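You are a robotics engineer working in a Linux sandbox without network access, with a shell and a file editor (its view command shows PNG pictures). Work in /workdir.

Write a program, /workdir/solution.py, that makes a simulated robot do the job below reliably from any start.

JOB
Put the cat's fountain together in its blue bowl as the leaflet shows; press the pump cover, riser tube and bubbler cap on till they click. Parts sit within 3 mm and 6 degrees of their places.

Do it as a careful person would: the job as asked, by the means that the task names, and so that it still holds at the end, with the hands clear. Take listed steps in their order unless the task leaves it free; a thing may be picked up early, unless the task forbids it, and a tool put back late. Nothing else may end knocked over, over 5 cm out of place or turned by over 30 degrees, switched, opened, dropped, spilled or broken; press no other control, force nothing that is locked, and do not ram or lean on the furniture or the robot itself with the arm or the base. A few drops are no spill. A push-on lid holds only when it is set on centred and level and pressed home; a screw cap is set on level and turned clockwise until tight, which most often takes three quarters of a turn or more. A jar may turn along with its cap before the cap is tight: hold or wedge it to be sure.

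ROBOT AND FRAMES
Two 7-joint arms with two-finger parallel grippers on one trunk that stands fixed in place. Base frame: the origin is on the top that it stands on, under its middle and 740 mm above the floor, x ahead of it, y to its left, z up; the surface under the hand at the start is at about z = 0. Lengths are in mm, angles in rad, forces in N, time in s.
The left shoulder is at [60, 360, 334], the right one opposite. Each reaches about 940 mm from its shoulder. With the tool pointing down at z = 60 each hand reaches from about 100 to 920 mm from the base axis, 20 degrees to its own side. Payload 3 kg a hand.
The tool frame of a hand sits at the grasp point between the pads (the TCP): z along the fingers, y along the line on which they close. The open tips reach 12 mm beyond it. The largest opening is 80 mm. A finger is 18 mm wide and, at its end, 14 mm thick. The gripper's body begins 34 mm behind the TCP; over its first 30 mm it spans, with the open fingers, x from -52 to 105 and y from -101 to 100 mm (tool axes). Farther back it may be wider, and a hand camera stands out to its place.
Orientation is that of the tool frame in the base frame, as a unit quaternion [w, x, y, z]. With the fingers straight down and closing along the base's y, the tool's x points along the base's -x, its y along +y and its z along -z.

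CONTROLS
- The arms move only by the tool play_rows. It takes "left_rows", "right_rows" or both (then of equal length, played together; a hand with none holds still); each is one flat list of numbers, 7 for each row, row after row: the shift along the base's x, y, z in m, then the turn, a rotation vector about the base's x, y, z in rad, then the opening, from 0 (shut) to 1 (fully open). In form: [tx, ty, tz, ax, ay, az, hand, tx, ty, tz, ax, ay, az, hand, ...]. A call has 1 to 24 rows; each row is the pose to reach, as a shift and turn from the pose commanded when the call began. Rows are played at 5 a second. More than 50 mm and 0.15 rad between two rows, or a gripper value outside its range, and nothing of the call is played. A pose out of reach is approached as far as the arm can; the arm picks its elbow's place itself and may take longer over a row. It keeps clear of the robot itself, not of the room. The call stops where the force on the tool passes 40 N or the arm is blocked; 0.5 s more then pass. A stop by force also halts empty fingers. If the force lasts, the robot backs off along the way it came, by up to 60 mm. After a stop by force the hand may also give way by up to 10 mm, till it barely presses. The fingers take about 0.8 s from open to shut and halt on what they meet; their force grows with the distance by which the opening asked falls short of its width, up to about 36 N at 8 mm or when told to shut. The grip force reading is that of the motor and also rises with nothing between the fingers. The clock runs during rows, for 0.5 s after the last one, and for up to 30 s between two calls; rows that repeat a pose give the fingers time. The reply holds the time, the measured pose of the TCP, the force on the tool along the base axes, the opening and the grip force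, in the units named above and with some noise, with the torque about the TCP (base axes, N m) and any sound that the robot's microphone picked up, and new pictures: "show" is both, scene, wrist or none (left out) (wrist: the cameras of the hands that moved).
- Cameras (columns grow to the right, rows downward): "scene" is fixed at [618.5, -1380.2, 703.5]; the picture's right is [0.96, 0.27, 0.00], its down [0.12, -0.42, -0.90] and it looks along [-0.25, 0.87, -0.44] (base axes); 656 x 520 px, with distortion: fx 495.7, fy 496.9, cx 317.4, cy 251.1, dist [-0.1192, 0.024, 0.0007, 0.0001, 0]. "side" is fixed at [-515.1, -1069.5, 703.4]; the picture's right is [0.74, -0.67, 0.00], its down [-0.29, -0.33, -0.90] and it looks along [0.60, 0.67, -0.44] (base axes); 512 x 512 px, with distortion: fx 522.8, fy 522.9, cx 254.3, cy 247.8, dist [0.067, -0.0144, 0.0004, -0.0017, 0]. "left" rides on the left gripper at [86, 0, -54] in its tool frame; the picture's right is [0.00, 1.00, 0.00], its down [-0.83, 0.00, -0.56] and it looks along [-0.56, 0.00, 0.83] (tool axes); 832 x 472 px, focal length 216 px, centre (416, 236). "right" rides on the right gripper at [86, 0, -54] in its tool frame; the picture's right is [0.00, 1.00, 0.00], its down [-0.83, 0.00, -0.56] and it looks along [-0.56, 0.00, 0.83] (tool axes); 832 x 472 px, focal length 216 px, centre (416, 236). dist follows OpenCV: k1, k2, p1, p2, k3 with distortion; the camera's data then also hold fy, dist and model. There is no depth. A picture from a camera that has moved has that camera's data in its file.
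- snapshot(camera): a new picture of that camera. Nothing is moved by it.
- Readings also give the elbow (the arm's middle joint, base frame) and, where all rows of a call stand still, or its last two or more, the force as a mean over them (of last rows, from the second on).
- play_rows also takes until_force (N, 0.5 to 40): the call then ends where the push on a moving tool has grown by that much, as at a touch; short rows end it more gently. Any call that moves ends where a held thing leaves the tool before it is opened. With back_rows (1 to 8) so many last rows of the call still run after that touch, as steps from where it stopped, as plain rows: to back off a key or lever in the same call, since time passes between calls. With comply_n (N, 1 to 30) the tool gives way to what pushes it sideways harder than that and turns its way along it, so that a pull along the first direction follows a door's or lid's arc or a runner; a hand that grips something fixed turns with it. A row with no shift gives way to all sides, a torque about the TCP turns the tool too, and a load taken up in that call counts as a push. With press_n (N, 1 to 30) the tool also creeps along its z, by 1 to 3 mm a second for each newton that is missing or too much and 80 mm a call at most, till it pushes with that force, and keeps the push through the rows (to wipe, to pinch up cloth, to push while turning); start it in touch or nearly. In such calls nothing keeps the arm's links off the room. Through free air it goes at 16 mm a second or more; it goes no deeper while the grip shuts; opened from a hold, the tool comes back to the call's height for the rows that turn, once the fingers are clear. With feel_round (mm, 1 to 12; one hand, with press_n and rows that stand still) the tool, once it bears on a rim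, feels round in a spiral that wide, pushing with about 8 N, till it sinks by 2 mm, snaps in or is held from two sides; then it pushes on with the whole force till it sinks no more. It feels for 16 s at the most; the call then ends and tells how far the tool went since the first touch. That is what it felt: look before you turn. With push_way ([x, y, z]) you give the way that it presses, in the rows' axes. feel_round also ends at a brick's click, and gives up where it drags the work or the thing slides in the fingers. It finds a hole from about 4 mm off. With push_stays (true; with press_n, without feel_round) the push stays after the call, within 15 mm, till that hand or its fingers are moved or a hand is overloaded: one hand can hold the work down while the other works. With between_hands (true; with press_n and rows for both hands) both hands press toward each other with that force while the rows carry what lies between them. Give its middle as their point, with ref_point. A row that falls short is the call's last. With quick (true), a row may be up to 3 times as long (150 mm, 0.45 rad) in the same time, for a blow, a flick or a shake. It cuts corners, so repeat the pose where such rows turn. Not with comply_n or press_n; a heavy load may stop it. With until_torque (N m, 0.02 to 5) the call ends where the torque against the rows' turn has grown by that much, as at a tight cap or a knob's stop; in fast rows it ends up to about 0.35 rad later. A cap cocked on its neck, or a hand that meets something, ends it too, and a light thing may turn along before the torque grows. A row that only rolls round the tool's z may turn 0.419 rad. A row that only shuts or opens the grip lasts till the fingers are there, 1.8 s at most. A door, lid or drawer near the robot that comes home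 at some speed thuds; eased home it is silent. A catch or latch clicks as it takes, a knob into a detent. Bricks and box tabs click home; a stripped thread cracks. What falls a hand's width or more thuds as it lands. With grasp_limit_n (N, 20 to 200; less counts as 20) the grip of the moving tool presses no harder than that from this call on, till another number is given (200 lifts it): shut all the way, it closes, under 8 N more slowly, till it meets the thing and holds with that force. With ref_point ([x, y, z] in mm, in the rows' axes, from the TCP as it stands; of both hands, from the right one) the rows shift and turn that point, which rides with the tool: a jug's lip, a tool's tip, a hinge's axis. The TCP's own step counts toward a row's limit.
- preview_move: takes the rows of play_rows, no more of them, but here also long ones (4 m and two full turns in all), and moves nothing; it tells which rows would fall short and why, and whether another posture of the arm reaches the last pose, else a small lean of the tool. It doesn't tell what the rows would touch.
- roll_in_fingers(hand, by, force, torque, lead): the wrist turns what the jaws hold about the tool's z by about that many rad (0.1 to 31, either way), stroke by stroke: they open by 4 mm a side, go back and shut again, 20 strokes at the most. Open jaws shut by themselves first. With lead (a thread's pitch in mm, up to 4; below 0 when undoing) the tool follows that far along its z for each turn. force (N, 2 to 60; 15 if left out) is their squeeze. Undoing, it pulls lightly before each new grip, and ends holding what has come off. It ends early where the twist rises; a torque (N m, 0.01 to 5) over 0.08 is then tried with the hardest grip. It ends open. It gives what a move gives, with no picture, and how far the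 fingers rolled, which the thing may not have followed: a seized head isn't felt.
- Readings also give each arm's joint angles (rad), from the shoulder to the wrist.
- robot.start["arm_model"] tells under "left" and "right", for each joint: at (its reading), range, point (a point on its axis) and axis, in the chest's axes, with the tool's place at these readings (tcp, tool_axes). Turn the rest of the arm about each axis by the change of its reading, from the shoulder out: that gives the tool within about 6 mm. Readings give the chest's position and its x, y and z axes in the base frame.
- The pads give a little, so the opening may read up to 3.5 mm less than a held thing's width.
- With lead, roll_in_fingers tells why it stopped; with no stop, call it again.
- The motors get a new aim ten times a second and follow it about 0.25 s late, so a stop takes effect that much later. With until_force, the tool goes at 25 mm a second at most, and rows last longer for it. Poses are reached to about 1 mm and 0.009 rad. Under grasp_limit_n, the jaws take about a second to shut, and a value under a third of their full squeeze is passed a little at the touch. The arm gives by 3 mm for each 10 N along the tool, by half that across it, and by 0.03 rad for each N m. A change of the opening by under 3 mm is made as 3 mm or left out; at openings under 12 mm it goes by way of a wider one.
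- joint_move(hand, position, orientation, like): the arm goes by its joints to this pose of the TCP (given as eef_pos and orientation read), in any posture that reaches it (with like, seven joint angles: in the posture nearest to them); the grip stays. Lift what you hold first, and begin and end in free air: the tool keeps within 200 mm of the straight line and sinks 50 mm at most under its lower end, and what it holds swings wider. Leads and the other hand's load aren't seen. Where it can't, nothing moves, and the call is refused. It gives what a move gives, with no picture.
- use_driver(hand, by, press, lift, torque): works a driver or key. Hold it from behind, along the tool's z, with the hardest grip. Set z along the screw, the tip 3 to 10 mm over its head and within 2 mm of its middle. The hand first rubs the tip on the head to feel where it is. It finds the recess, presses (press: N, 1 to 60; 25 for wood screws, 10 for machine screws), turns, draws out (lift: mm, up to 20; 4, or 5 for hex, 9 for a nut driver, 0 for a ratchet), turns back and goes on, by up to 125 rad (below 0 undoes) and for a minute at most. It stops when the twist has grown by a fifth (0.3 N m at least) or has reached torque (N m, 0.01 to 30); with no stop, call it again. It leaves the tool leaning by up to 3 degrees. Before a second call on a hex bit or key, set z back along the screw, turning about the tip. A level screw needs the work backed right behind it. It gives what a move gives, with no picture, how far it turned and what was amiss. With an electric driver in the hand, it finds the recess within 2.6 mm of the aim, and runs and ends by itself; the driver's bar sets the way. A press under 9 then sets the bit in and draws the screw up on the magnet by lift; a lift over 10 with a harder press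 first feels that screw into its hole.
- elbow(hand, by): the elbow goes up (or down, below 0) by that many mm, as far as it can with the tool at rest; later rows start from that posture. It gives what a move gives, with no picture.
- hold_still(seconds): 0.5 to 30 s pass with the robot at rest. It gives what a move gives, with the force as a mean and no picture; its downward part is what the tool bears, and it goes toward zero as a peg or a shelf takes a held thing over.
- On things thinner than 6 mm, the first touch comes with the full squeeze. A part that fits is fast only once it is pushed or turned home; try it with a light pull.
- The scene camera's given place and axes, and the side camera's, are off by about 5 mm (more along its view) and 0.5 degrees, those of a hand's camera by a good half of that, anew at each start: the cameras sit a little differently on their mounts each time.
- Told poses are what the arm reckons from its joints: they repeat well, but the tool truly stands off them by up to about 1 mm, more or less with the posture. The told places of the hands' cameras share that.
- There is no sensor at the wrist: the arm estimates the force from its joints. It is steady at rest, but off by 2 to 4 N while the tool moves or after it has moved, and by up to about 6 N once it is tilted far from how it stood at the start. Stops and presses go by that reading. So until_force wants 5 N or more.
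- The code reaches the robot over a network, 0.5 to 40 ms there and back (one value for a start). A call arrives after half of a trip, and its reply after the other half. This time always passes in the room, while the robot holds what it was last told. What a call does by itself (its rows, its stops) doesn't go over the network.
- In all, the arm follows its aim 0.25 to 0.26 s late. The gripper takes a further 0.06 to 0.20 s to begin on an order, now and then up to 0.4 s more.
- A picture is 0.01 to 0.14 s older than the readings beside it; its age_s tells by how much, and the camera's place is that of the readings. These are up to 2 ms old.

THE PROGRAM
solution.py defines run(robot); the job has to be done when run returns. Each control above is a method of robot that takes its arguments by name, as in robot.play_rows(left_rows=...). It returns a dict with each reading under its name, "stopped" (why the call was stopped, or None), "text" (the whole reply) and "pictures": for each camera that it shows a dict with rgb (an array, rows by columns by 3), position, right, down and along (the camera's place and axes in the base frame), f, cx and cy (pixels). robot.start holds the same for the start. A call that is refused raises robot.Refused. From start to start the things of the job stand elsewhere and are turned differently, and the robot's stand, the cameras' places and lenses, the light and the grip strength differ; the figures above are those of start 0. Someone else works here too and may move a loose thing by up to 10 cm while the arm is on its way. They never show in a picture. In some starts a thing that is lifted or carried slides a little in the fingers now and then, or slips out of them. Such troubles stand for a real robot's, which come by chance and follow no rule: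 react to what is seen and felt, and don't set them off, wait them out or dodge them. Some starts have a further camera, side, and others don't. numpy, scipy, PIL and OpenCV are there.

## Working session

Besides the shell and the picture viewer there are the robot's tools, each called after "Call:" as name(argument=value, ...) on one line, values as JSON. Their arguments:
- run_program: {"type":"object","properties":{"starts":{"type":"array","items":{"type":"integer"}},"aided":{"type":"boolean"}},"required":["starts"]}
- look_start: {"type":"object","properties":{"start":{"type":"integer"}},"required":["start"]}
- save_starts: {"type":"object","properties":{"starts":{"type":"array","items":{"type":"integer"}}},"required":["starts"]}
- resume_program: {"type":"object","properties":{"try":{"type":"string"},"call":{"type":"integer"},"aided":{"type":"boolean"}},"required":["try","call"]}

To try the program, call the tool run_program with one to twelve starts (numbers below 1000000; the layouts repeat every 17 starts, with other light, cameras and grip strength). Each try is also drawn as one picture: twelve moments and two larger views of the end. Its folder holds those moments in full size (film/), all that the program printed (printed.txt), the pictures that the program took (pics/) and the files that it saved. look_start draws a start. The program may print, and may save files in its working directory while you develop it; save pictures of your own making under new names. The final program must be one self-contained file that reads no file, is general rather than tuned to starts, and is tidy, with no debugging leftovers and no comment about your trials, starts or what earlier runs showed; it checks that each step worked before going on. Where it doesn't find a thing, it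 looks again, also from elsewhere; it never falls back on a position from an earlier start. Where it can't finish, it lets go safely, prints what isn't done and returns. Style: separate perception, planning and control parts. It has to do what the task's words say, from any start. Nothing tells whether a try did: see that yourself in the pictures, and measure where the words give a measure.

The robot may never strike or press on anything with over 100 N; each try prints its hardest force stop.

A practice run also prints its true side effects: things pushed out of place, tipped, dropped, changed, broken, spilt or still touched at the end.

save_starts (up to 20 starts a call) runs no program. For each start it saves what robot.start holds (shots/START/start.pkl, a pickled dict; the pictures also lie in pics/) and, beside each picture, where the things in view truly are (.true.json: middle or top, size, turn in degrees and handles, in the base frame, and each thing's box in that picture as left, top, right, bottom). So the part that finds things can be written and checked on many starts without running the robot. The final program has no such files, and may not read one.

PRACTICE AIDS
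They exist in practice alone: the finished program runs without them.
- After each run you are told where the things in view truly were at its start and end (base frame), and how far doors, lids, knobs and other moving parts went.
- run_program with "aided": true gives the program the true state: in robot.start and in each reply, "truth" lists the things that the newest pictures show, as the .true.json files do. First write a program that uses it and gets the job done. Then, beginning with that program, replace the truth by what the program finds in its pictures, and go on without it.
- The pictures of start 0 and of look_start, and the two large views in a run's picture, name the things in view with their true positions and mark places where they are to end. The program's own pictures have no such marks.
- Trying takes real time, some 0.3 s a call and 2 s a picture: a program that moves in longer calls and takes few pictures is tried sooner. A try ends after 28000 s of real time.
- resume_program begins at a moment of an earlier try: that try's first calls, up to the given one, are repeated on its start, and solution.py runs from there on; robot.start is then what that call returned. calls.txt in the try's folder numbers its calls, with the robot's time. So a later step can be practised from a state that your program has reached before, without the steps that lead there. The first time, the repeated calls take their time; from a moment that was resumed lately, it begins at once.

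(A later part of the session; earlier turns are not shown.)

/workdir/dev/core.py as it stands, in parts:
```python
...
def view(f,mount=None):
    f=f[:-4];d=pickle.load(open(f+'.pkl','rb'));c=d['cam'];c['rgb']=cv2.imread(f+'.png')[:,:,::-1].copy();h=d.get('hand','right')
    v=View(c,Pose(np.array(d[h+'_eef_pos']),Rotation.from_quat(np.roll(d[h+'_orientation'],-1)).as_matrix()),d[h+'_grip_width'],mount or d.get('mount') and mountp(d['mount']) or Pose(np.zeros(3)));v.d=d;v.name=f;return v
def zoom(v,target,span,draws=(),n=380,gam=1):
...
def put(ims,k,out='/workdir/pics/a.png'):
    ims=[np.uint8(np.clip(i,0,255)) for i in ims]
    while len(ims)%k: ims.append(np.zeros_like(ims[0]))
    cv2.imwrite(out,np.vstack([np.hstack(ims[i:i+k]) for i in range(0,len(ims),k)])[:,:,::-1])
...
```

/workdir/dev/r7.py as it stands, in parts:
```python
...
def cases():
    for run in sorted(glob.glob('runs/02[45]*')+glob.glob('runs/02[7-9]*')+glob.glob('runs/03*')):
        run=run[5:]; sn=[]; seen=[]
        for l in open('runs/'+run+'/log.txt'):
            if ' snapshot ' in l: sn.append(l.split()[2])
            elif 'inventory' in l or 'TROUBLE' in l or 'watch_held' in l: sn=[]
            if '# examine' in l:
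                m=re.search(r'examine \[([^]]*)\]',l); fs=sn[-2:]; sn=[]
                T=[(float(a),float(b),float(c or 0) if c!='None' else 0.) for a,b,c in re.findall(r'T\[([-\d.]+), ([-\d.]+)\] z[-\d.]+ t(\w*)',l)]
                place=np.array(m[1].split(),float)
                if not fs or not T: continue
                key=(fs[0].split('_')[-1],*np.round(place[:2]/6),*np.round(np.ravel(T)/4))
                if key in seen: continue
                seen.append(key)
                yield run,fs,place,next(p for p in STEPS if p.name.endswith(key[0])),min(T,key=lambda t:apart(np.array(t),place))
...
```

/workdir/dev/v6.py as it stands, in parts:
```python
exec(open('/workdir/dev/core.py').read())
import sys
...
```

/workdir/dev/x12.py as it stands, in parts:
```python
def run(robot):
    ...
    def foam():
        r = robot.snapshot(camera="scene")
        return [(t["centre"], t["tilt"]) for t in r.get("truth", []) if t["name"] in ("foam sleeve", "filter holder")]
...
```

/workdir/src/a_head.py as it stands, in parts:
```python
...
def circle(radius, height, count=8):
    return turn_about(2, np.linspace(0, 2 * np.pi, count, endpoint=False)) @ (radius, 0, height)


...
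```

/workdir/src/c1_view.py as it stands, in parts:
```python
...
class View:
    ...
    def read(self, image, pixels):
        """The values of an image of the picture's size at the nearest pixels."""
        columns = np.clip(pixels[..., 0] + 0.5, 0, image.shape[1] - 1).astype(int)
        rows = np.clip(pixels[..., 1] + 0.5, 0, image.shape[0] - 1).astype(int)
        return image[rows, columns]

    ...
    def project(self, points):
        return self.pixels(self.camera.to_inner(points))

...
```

View /workdir/pics/a.png

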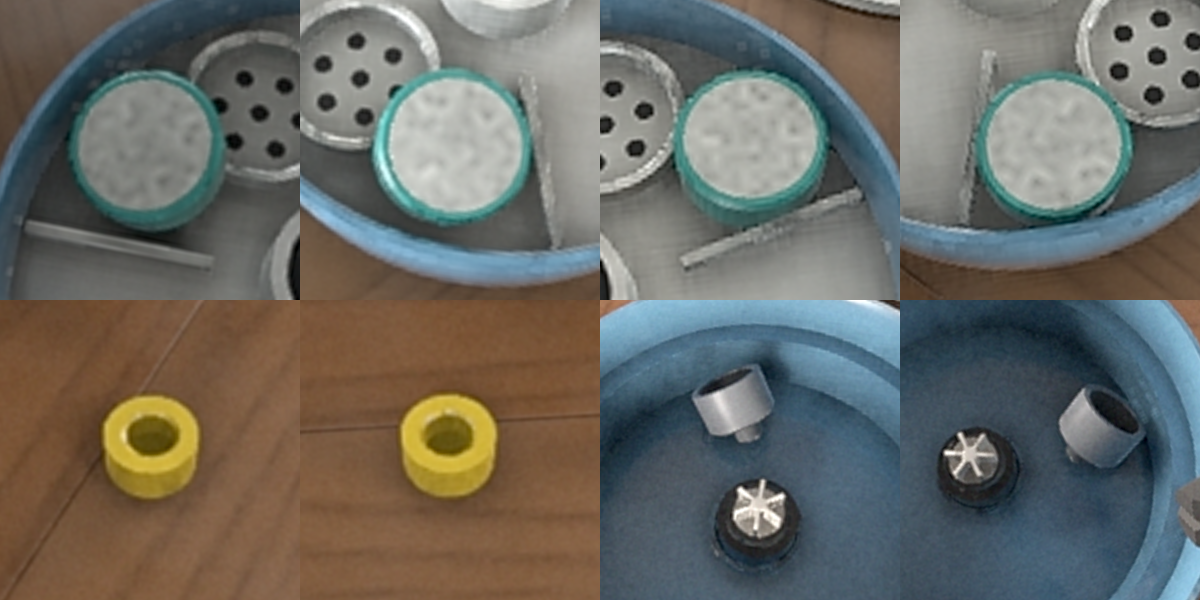

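```bash
cd /workdir && grep -H -E '# (examine|confirm|check_seated).*cartr' runs/0[2-4]*/log.txt | grep -E ' t(1[0-9][0-9]|[5-9][0-9])( |$)' | sed 's/runs.//; s/log.txt: *//' | cut -c1-210 | awk '{k=$1 $2 $3; if (c[k]++<2) print}' | head -30; ls runs/008_start6 | head -50; grep -n -i cartr shots/0/pics/*.true.json | head -3 | cut -c1-600
```

```text
027_start302/# examine [ 365. -359.   41.] -> cartr [ 374.6 -339.5   39.6] tilt1.3 s0.78 [ 375. -339.   48.] | T[375.0, -339.0] z39.0 t180 T[334.0, -479.0] z122.0 t23 cartridge 20s
027_start302/# confirm cartr [ 374.9 -339.5   39.4] tilt1.3 s0.63 T[375.0, -339.0] z39.0 t180 T[334.0, -479.0] z122.0 t23
027_start302/# check_seated cartr [ 315.  -292.5   38.5] tilt0.6 s0.85; cartr [ 315.  -292.5   38.5] tilt0.6 s0.85 T[315.0, -292.0] z39.0 t180 T[313.0, -402.0] z39.0 t0
027_start305/# examine [ 343. -384.   41.] -> cartr [ 347.7 -401.8   38. ] tilt6.7 s0.65 [ 347. -403.   46.] | T[349.0, -404.0] z39.0 t180 T[166.0, -668.0] z0.0 t0 cartridge 31s
027_start305/# confirm cartr [ 348.5 -401.5   38. ] tilt6.7 s0.74 T[349.0, -404.0] z39.0 t180 T[166.0, -668.0] z0.0 t0
027_start305/# confirm cartr [ 347.7 -401.8   38. ] tilt6.7 s0.61 T[349.0, -404.0] z39.0 t180 T[166.0, -668.0] z0.0 t0
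044_start513/# examine [ 309. -384.   41.] -> cartr [ 314.1 -395.1   42.4] tilt14.0 s0.86 [ 316. -395.   50.] | T[316.0, -395.0] z38.0 t167 T[204.0, -673.0] z0.0 t0 cartridge 10s
044_start513/# confirm cartr [ 313.7 -395.    42.4] tilt14.0 s0.87 T[316.0, -395.0] z38.0 t167 T[204.0, -673.0] z0.0 t0
044_start513/# confirm cartr [ 314.  -394.9   42.4] tilt14.0 s0.92 T[316.0, -395.0] z38.0 t167 T[204.0, -673.0] z0.0 t0
044_start514/# examine [ 344. -318.   41.] -> cartr [ 349.9 -301.3   38.4] tilt1.4 s0.78 [ 350. -301.   46.] | T[350.0, -302.0] z39.0 t180 T[148.0, -724.0] z0.0 t0 cartridge 10s
044_start514/# confirm cartr [ 349.8 -301.3   38.4] tilt1.4 s0.75 T[350.0, -302.0] z39.0 t180 T[148.0, -724.0] z0.0 t0
044_start514/# confirm cartr [ 349.9 -301.5   38.4] tilt1.4 s0.80 T[350.0, -302.0] z39.0 t180 T[148.0, -724.0] z0.0 t0
044_start516/# examine [ 387. -438.   -0.] -> cartr [ 386.8 -438.3    0. ] tilt0.0 s0.86 [ 387. -438.    8.] | T[387.0, -439.0] z0.0 t180 T[177.0, -726.0] z0.0 t0 cartridge 9s
044_start516/# confirm cartr [ 386.7 -438.2    0.1] tilt0.0 s0.87 T[387.0, -439.0] z0.0 t180 T[177.0, -726.0] z0.0 t0
044_start516/# check_seated cartr [ 311.2 -292.8   38.9] tilt0.7 s0.87; cartr [ 311.2 -292.9   38.8] tilt0.7 s0.86 T[311.0, -294.0] z39.0 t180 T[177.0, -726.0] z0.0 t0
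044_start516/# confirm cartr [ 177.  -725.1   -0.1] tilt0.0 s0.93 T[311.0, -294.0] z39.0 t180 T[177.0, -726.0] z0.0 t0
044_start516/# examine [ 228. -595.   -0.] -> cartr [ 227.  -595.2    0. ] tilt0.0 s0.76 [ 227. -595.    8.] | T[311.0, -294.0] z39.0 t180 T[227.0, -596.0] z0.0 t0 cartridge 12s
044_start516/# check_seated cartr [ 311.9 -403.2   39.1] tilt0.9 s0.78; cartr [ 311.9 -402.3   39.1] tilt1.9 s0.60 T[311.0, -294.0] z39.0 t180 T[312.0, -404.0] z39.0 t0
calls.txt
film
film.png
log.txt
pics
printed.txt
s009_bowl.pkl
s009_bowl.png
s011_bowl.pkl
s011_bowl.png
s013_bowl.pkl
s013_bowl.png
s015_bowl.pkl
s015_bowl.png
s019_bowl.pkl
s019_bowl.png
s021_bowl.pkl
s021_bowl.png
s023_bowl.pkl
s023_bowl.png
s029_impeller.pkl
s029_impeller.png
s033_impeller.pkl
s033_impeller.png
s037_impeller.pkl
s037_impeller.png
s040_sleeve.pkl
s040_sleeve.png
s043_sleeve.pkl
s043_sleeve.png
s046_sleeve.pkl
s046_sleeve.png
s049_c2.pkl
s049_c2.png
s052_c2.pkl
s052_c2.png
s056_c2.pkl
s056_c2.png
s059_cap.pkl
s059_cap.png
s061_cap.pkl
s061_cap.png
s064_cap.pkl
s064_cap.png
s067_tube.pkl
s067_tube.png
s069_tube.pkl
s069_tube.png
s071_tube.pkl
s071_tube.png
shots/0/pics/000_left.true.json:1:{"time_s": 0.0, "things": [{"name": "fountain bowl", "centre": [295.0, -346.0, 30.0], "size": [184.0, 184.0, 60.0], "yaw": -91.0, "tilt": 0, "foot_top_z": [0.0, 60.0]}, {"name": "pump motor", "centre": [240.0, -209.0, 11.0], "size": [32.0, 32.0, 22.0], "yaw": -78.0, "tilt": 0, "foot_top_z": [0.0, 22.0]}, {"name": "impeller", "centre": [137.0, -472.0, 18.0], "size": [19.0, 19.0, 27.0], "yaw": -126.0, "tilt": 0, "foot_top_z": [4.0, 31.0]}, {"name": "foam sleeve", "centre": [225.0, -563.0, 13.0], "size": [55.0, 55.0, 26.0], "yaw": -90.0, "tilt": 0, "foot_top_z": 
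shots/0/pics/000_right.true.json:1:{"time_s": 0.0, "things": [{"name": "fountain bowl", "centre": [295.0, -346.0, 30.0], "size": [184.0, 184.0, 60.0], "yaw": -91.0, "tilt": 0, "foot_top_z": [0.0, 60.0], "box": [559, 215, 670, 294]}, {"name": "pump motor", "centre": [240.0, -209.0, 11.0], "size": [32.0, 32.0, 22.0], "yaw": -78.0, "tilt": 0, "foot_top_z": [0.0, 22.0], "box": [665, 223, 690, 239]}, {"name": "impeller", "centre": [137.0, -472.0, 18.0], "size": [19.0, 19.0, 27.0], "yaw": -126.0, "tilt": 0, "foot_top_z": [4.0, 31.0], "box": [573, 183, 589, 195]}, {"name": "foam sleeve", "centre": [2
shots/0/pics/000_scene.true.json:1:{"time_s": 0.0, "things": [{"name": "fountain bowl", "centre": [295.0, -346.0, 30.0], "size": [184.0, 184.0, 60.0], "yaw": -91.0, "tilt": 0, "foot_top_z": [0.0, 60.0], "box": [267, 273, 339, 330]}, {"name": "pump motor", "centre": [240.0, -209.0, 11.0], "size": [32.0, 32.0, 22.0], "yaw": -78.0, "tilt": 0, "foot_top_z": [0.0, 22.0]}, {"name": "impeller", "centre": [137.0, -472.0, 18.0], "size": [19.0, 19.0, 27.0], "yaw": -126.0, "tilt": 0, "foot_top_z": [4.0, 31.0], "box": [223, 315, 230, 325]}, {"name": "foam sleeve", "centre": [225.0, -563.0, 13.0], "size": 
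```

```bash
cd /workdir; grep -n -B8 -E '# examine.*cartr' runs/044_start516/log.txt | grep -E 'snapshot|examine' | cut -c1-140; cat > dev/r12.py <<'EOF'
exec(open('/workdir/dev/core.py').read())
L=open('runs/044_start516/log.txt').read().split('\n'); ims=[]; sn=[]
for l in L:
    if ' snapshot ' in l: sn.append(l.split()[2])
    if '# examine' in l and 'cartr [' in l:
        c=np.array(re.findall(r'\[([^]]*)\]',l)[2].split(),float)
        for f in sn[-2:]:
            v=view('runs/044_start516/%s.png'%f); ims.append(zoom(v,c,60,n=400,gam=.8))
            for r in (0,6,12,15,18): print(f,r,np.median(v.read(v.tint,v.project(c+circle(r,8,24))),axis=0))
put(ims,4)
EOF
python3 dev/r12.py; grep -n -E '^(WHITE|GREEN|GREY|STEEL|BLACK|WOOD)' src/b_shape.py; ls start0/pics
```

```text
564-393 snapshot s393_look_from_cartridge
568-396 snapshot s396_look_from_cartridge
569:   # examine [ 387. -438.   -0.] -> cartr [ 386.8 -438.3    0. ] tilt0.0 s0.86 [ 387. -438.    8.] | T[387.0, -439.0] z0.0 t180 T[177.0,
646-451 snapshot s451_look_from_cartridge
651-455 snapshot s455_look_from_cartridge
652:   # examine [ 228. -595.   -0.] -> cartr [ 227.  -595.2    0. ] tilt0.0 s0.76 [ 227. -595.    8.] | T[311.0, -294.0] z39.0 t180 T[227.0
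693-484 snapshot s484_look_from_cartridge
696-486 snapshot s486_look_from_cartridge
697:   # examine [ 224. -561.   -0.] -> cartr [ 223.6 -561.2    0. ] tilt0.0 s0.83 [ 224. -561.    8.] | T[311.0, -294.0] z39.0 t180 T[224.0
s393_look_from_cartridge 0 [ 0.03 -0.06 -0.64]
s393_look_from_cartridge 6 [ 0.03 -0.06 -0.6 ]
s393_look_from_cartridge 12 [ 0.03 -0.06 -0.58]
s393_look_from_cartridge 15 [ 0.03 -0.06 -0.55]
s393_look_from_cartridge 18 [-0.3  -0.08 -0.83]
s396_look_from_cartridge 0 [-0.1   0.05 -0.05]
s396_look_from_cartridge 6 [-0.11  0.05 -0.02]
s396_look_from_cartridge 12 [-0.11  0.05 -0.01]
s396_look_from_cartridge 15 [-0.11  0.05  0.01]
s396_look_from_cartridge 18 [-0.5   0.04 -0.32]
s451_look_from_cartridge 0 [-0.11  0.02  0.45]
s451_look_from_cartridge 6 [-0.09  0.02  0.43]
s451_look_from_cartridge 12 [-0.1   0.02  0.45]
s451_look_from_cartridge 15 [-0.11  0.02  0.43]
s451_look_from_cartridge 18 [-0.46  0.    0.14]
s455_look_from_cartridge 0 [ 0.04 -0.06 -0.13]
s455_look_from_cartridge 6 [ 0.03 -0.06 -0.09]
s455_look_from_cartridge 12 [ 0.03 -0.06 -0.07]
s455_look_from_cartridge 15 [ 0.03 -0.06 -0.07]
s455_look_from_cartridge 18 [-0.41 -0.08 -0.43]
s484_look_from_cartridge 0 [-0.08  0.03  0.29]
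s484_look_from_cartridge 6 [-0.08  0.02  0.29]
s484_look_from_cartridge 12 [-0.09  0.03  0.3 ]
s484_look_from_cartridge 15 [-0.09  0.02  0.3 ]
s484_look_from_cartridge 18 [-0.43 -0.01  0.02]
s486_look_from_cartridge 0 [-0.02 -0.04  0.13]
s486_look_from_cartridge 6 [-0.01 -0.04  0.13]
s486_look_from_cartridge 12 [-0.01 -0.04  0.14]
s486_look_from_cartridge 15 [-0.02 -0.04  0.15]
s486_look_from_cartridge 18 [-0.39 -0.05 -0.18]
127:WOOD = (0.31, -0.28, -0.9), (0.11, 0.13, 0.9)
129:BLACK = (0.02, -0.02, -1.7), (0.09, 0.09, 0.45)
130:GREY = (0.01, 0.00, -0.75), (0.07, 0.07, 0.45)
131:WHITE = (0.03, -0.05, -0.3), (0.07, 0.08, 0.45)
132:STEEL = (0.03, -0.05, -0.5), (0.07, 0.08, 0.8)
133:GREEN = (-0.60, -0.08, -0.8), (0.25, 0.10, 0.6)
000_left.json
000_left.png
000_right.json
000_right.png
000_scene.json
000_scene.png
000_side.json
000_side.png
```

View /workdir/pics/a.png

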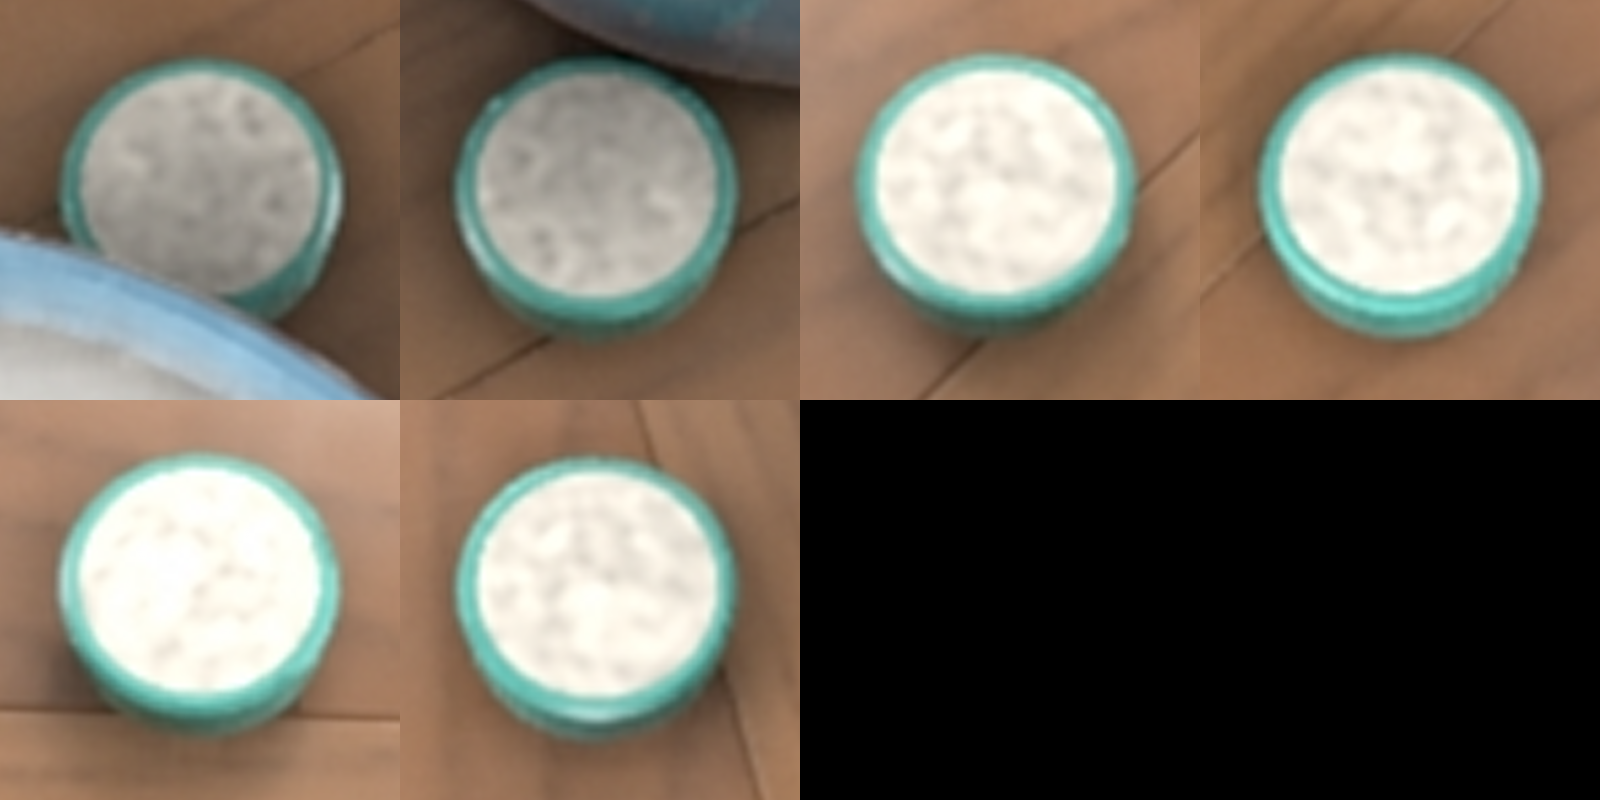

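```bash
cd /workdir && ls pics | head -60; ls runs | head -20; ls runs/00[1-7]*/ | grep -i -E 'leaf' | head
```

```text
a.png
all_scene.png
002_start0
003_start0
004_start0
005_start0
006_start13
007_start13
008_start6
009_start6
010_start6
011_start6
012_start6
013_start6
014_start6
015_start102
015_start104
015_start106
015_start110
015_start111
015_start113
015_start114
```

```bash
cd /workdir && ls runs/002_start0 runs/003_start0 | head -60; ls runs/002_start0/pics runs/003_start0/pics | head -40
```

```text
runs/002_start0:
calls.txt
film
film.png
l0.png
pics
printed.txt
r0.png
r1.png
r2.png
r3.png
r4.png
r5.png
solution.py

runs/003_start0:
calls.txt
cup0.pkl
cup0.png
film
film.png
pics
printed.txt
solution.py
runs/002_start0/pics:
000_left.json
000_left.png
000_right.json
000_right.png
000_scene.json
000_scene.png
000_side.json
000_side.png
002_left.json
002_left.png
004_right.json
004_right.png
007_right.json
007_right.png
009_right.json
009_right.png
011_right.json
011_right.png
013_right.json
013_right.png
016_right.json
016_right.png

runs/003_start0/pics:
000_left.json
000_left.png
000_right.json
000_right.png
000_scene.json
000_scene.png
000_side.json
000_side.png
002_left.json
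002_left.png
```

View /workdir/runs/002_start0/r1.png

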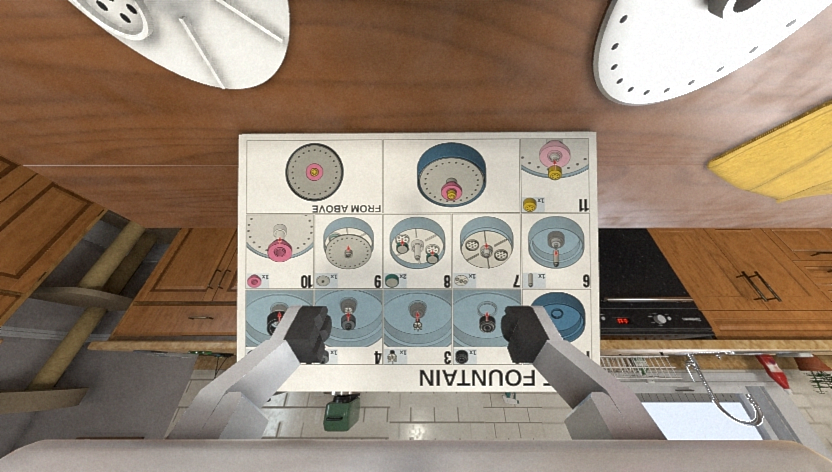

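```bash
cd /workdir && cat runs/002_start0/solution.py | tail -32
```

```text
import numpy as np, cv2
from scipy.spatial.transform import Rotation as Rot

DOWN = Rot.from_quat([0,1,0,0])
def q2r(q): return Rot.from_quat([q[1],q[2],q[3],q[0]])
def r2q(r):
    x,y,z,w=r.as_quat(); return [float(w),float(x),float(y),float(z)]
def ori(yaw,pitch=0):
    return Rot.from_euler('z',yaw,degrees=True)*Rot.from_euler('y',-pitch,degrees=True)*DOWN

def run(robot):
    st=robot.start
    def jm(hand,p,R,name):
        try:
            r=robot.joint_move(hand=hand,position=[float(v) for v in p],orientation=r2q(R))
            print(name,r['text'])
            s=robot.snapshot(camera=hand)
            cv2.imwrite(name+'.png',s['pictures'][hand]['rgb'][:,:,::-1])
        except robot.Refused as e:
            print(name,'refused',e)
    jm('left',[450,150,350],ori(0),'l0')
    jm('right',[330,-600,330],ori(0),'r0')
    jm('right',[450,-380,230],ori(0,25),'r1')
    jm('right',[500,-480,230],ori(0,25),'r2')
    jm('right',[500,-280,230],ori(0,25),'r3')
    jm('right',[450,-280,140],ori(0,25),'r4')
    jm('right',[450,-480,140],ori(0,25),'r5')
```

```bash
cd /workdir; for f in $(grep -l 'slipped out' runs/02[1-6]*/log.txt runs/03[89]*/log.txt runs/044*/log.txt runs/027*/log.txt); do echo "== $f"; grep -B400 'TROUBLE it slipped out' $f | grep -E 'fitting =====|staging|held thing left|TROUBLE it slipped' | grep -B2 'TROUBLE it slipped' | sed -E "s/ q \[[^]]*\] F \[[^]]*\]//; s/lean.*put/put/; s/\| last.*//" | cut -c1-130; done 2>&1 | head -90
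```

```text
== runs/022_start7/log.txt
   # fitting ===== sleev [ 219.6 -576.7   -0. ] tilt0.0 s0.83 put [ 311. -351.    6.] q [-1.22  0.34  0.43  2.6   2.59 -0.27 -1.85
108 play_rows r t 152.8 [219.0, -574.8, 23.0] w 46.2 2.7 {'grasp_limit_n': 40} stopped in row 1 (right hand): the held thing left 
   # !!!!! TROUBLE it slipped out of the fingers 
== runs/024_start2/log.txt
   # fitting ===== cover [ 418.2 -272.5    0. ] tilt0.0 s1.00 put [ 316. -392.   24.] q [-1.75 -0.41  2.23  2.7   1.08  0.37  1.03
   # fitting ===== sleev [ 184.1 -545.9    0. ] tilt0.0 s0.75 put [ 315. -393.    6.] q [-1.2   0.25  0.41  2.75  2.56 -0.18 -1.02
   # !!!!! TROUBLE it slipped out of the fingers 
   # !!!!! TROUBLE it slipped out of the fingers 
   # fitting ===== sleev [ 197.3 -547.5   -0.2] tilt0.4 s0.63 put [ 315. -393.    6.] q [-1.17  0.26  0.42  2.74  2.53 -0.19 -1.99
   # !!!!! TROUBLE it slipped out of the fingers 
   # !!!!! TROUBLE it slipped out of the fingers 
   # !!!!! TROUBLE it slipped out of the fingers 
   # !!!!! TROUBLE it slipped out of the fingers 
== runs/024_start7/log.txt
   # fitting ===== sleev [ 219.8 -576.7   -0. ] tilt0.0 s0.83 put [ 312. -351.    6.] q [-1.21  0.34  0.42  2.6   2.61 -0.27 -0.3 
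171 play_rows r t 223.2 [219.3, -574.9, 24.5] w 51.3 3.8 {'grasp_limit_n': 40} stopped in row 1 (right hand): the held thing left 
   # !!!!! TROUBLE it slipped out of the fingers 
== runs/026_start206/log.txt
   # staging put [ 204. -264.    0.] q [-0.31 -0.54  1.6   2.97  0.36  1.01 -0.66] [-0.42 -0.54  1.73  3.    0.29  0.85 -0.73]
33 play_rows r t 57.0 [183.1, -264.3, 64.8] w 0.0 31.7  stopped in row 5 (right hand): the held thing left the tool; the commanded
   # !!!!! TROUBLE it slipped out of the fingers 
== runs/038_start412/log.txt
   # fitting ===== cup [220.7 -72.1  -0. ] tilt0.0 s0.86 put [ 311. -351.   76.] q [-1.65 -0.46  2.57  2.42 -2.47 -0.4   1.64] [-1
292 play_rows r t 446.8 [220.5, -72.2, 51.2] w 34.2 0.1  stopped in row 4 (right hand): the held thing left the tool; the commande
   # !!!!! TROUBLE it slipped out of the fingers 
== runs/039_start419/log.txt
   # fitting ===== holde [ 375.7 -609.4    0. ] tilt0.0 s0.78 put [ 335. -395.   36.] q [-0.77  0.57  0.05  2.09  0.09  1.3   0.1 
207 play_rows r t 305.8 [375.8, -610.2, 48.2] w 0.0 21.0  stopped in row 4 (right hand): the held thing left the tool; the command
   # !!!!! TROUBLE it slipped out of the fingers 
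== runs/039_start423/log.txt
   # fitting ===== sleev [ 225.8 -562.6   -0. ] tilt0.0 s0.86 put [ 328. -342.    6.] q [-1.16  0.32  0.42  2.63  2.6  -0.26  0.56
172 joint_move r t 260.0 [346.2, -457.4, 126.1] w 42.4 11.2  stopped (right hand): the held thing left the tool; the commanded pos
   # !!!!! TROUBLE it slipped out of the fingers 
== runs/027_start300/log.txt
   # fitting ===== holde [ 387.5 -573.3    0. ] tilt0.0 s0.80 put [ 336. -395.   36.] q [-0.79  0.53  0.08  2.18  0.26  1.22  0.2 
   # fitting ===== cartr [ 173.1 -722.9   -0. ] tilt0.0 s0.77 put [ 334. -339.   39.] q [-0.46  0.4  -0.53  2.59  1.99  0.11 -1.6 
   # !!!!! TROUBLE it slipped out of the fingers 
== runs/027_start302/log.txt
   # fitting ===== tube [ 187.1 -726.4    0. ] tilt0.0 s0.78 put [ 315. -347.   43.] q [-1.34  0.08  0.09  2.76 -0.03  0.3  -0.7 ]
   # fitting ===== holde [ 373.6 -560.3    0. ] tilt0.0 s0.77 put [ 314. -348.   36.] q [-0.7   0.52  0.11  2.19 -0.03  1.25  0.06
   # !!!!! TROUBLE it slipped out of the fingers 
== runs/027_start307/log.txt
   # fitting ===== sleev [ 222.1 -539.7   -0. ] tilt0.0 s0.82 put [ 311. -354.    6.] q [-1.08  0.29  0.41  2.69  2.6  -0.22  1.68
185 play_rows r t 278.6 [221.4, -539.0, 49.5] w 48.2 1.8  stopped in row 4 (right hand): the held thing left the tool; the command
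   # !!!!! TROUBLE it slipped out of the fingers 
```

```bash
cd /workdir && sed -n 1,149p src/b_shape.py
```

```text
# ======================================================================================
# The parts
# ======================================================================================

FULL_OPENING = 80.0
FINGER_TIP = 11.0
FINGER_HALF_WIDTH = 9.0
CAMERA_AT = np.array([86.0, 0.0, -54.0])
CAMERA_ALONG = np.array([-0.56, 0.0, 0.83])
FINGER_BOXES = [((-9, 0, -6), (9, 14, FINGER_TIP)), ((-9, 8, -14), (9, 20, -6)), ((-10, 11, -36), (10, 26, -14))]


class Shape:
    """A solid of revolution, given by the (radius, height) corners of its section."""
    CELL = 0.25
    period = 0.0

    def __init__(self, *corners):
        self.body = self
        self.corners = np.array(corners, float)
        self.radius, self.height = self.corners.max(axis=0)
        cells = np.round(self.corners / self.CELL).astype(np.int32) + (0, 1)
        section = cv2.fillPoly(np.zeros(cells.max(axis=0)[::-1] + 2, np.uint8), [cells], 1)
        self.section = cv2.erode(section, np.ones((3, 3))) > 0

    def contains(self, points):
        rows, columns = self.section.shape
        out = np.hypot(points[..., 0], points[..., 1]) / self.CELL + 0.5
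        up = points[..., 2] / self.CELL + 1.5
        return self.section[np.clip(up, 0, rows - 1).astype(int), np.minimum(out, columns - 1).astype(int)]

    def edges(self, eye, spacing):
        """Points on the creases and on the contour as seen from the eye, and their tangents."""
        points, tangents = [], []
        for (r, z), (next_r, next_z) in zip(self.corners, np.roll(self.corners, -1, axis=0)):
            if r == 0:
                continue
            angles = np.linspace(0, 2 * np.pi, int(np.clip(6.3 * r / spacing, 8, 120)), endpoint=False)
            points.append(turn_about(2, angles) @ (r, 0, z))
            tangents.append(turn_about(2, angles)[:, :, 1])
            count = int(abs(next_z - z) / spacing)
            if count == 0:
                continue
            side = np.array([next_r - r, 0, next_z - z])
            cosine = (r + (eye[2] - z) * side[0] / side[2]) / max(np.hypot(*eye[:2]), 1e-6)
            if abs(cosine) < 1:
                line = (r, 0, z) + side * (np.arange(count)[:, None] + 0.5) / count
                for turn in turn_about(2, np.arctan2(eye[1], eye[0]) + np.arccos(cosine) * np.array([1, -1])):
                    points.append(line @ turn.T)
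                    tangents.append(np.tile(turn @ unit(side), (count, 1)))
        return np.vstack(points), np.vstack(tangents)


class Block:
    """A box between two corners."""

    def __init__(self, low, high):
        self.low, self.high = np.array(low, float), np.array(high, float)

    def contains(self, points):
        return ((points > self.low + 0.2) & (points < self.high - 0.2)).all(-1)

    def edges(self, eye, spacing):
        points = box_edges(self.low, self.high, spacing)
        along = ~(np.isclose(points, self.low) | np.isclose(points, self.high))
        return points[along.any(1)], along[along.any(1)].astype(float)


class Holes:
    """Small round holes in a level face."""

    def __init__(self, radius, centres):
        self.radius, self.centres = radius, np.array(centres, float)

    def contains(self, points):
        return np.zeros(points.shape[:-1], bool)

    def edges(self, eye, spacing):
        turns = turn_about(2, np.linspace(0, 2 * np.pi, int(np.clip(9 * self.radius / spacing, 4, 12)), endpoint=False))
        points = self.centres[:, None] + turns @ (self.radius, 0, 0)
        return points.reshape(-1, 3), np.tile(turns[:, :, 1], (len(self.centres), 1))


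class Compound:
    """A round body with features that repeat about its axis."""

    def __init__(self, body, repeats, features):
        self.body, self.radius, self.height = body, body.radius, body.height
        self.period = 2 * np.pi / repeats
        self.members = [(body, upright((0, 0, 0)))] + [
            (shape, upright((0, 0, 0), self.period * k).carrying(pose))
            for shape, pose in features for k in range(repeats)]

    def contains(self, points):
        return np.any([shape.contains(pose.to_inner(points)) for shape, pose in self.members], axis=0)

    def edges(self, eye, spacing):
        found = [(pose, *shape.edges(pose.to_inner(eye), spacing)) for shape, pose in self.members]
        return (np.vstack([pose.to_outer(points) for pose, points, _ in found]),
                np.vstack([tangents @ pose.axes.T for pose, _, tangents in found]))


class Squashed:
    """A round shape that is narrowed to a width along its y."""
    period = 0.0

    def __init__(self, shape, width):
        self.body, self.shape, self.radius, self.height = self, shape, shape.radius, shape.height
        self.scale = np.array([1, min(width / 2 / shape.radius, 1), 1])

    def contains(self, points):
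        return self.shape.contains(points / self.scale)

    def edges(self, eye, spacing):
        points, tangents = self.shape.edges(eye / self.scale, spacing)
        return points * self.scale, unit(tangents * self.scale)


def ring(inner, outer, bottom, top):
    return Shape((inner, bottom), (outer, bottom), (outer, top), (inner, top))


# Colours, against the white of the gripper: the middle and the spread of
# log(red / green), log(blue / green) and log(brightness).
WOOD = (0.31, -0.28, -0.9), (0.11, 0.13, 0.9)
BLUE = (-0.38, 0.20, -0.9), (0.15, 0.10, 0.7)
BLACK = (0.02, -0.02, -1.7), (0.09, 0.09, 0.45)
GREY = (0.01, 0.00, -0.75), (0.07, 0.07, 0.45)
WHITE = (0.03, -0.05, -0.3), (0.07, 0.08, 0.45)
STEEL = (0.03, -0.05, -0.5), (0.07, 0.08, 0.8)
GREEN = (-0.60, -0.08, -0.8), (0.25, 0.10, 0.6)
PINK = (0.47, 0.16, -0.5), (0.16, 0.09, 0.7)
YELLOW = (0.14, -1.00, -0.5), (0.10, 0.30, 0.5)


@dataclass(frozen=True, eq=False)
class Kind:
    """What a thing looks like; bulk lists the (radius, top) of the cylinders that cover it."""
    name: str
    colour: tuple
    shape: Shape
    bulk: tuple

    @property
    def wide(self):
        return self.shape.radius > 60
```

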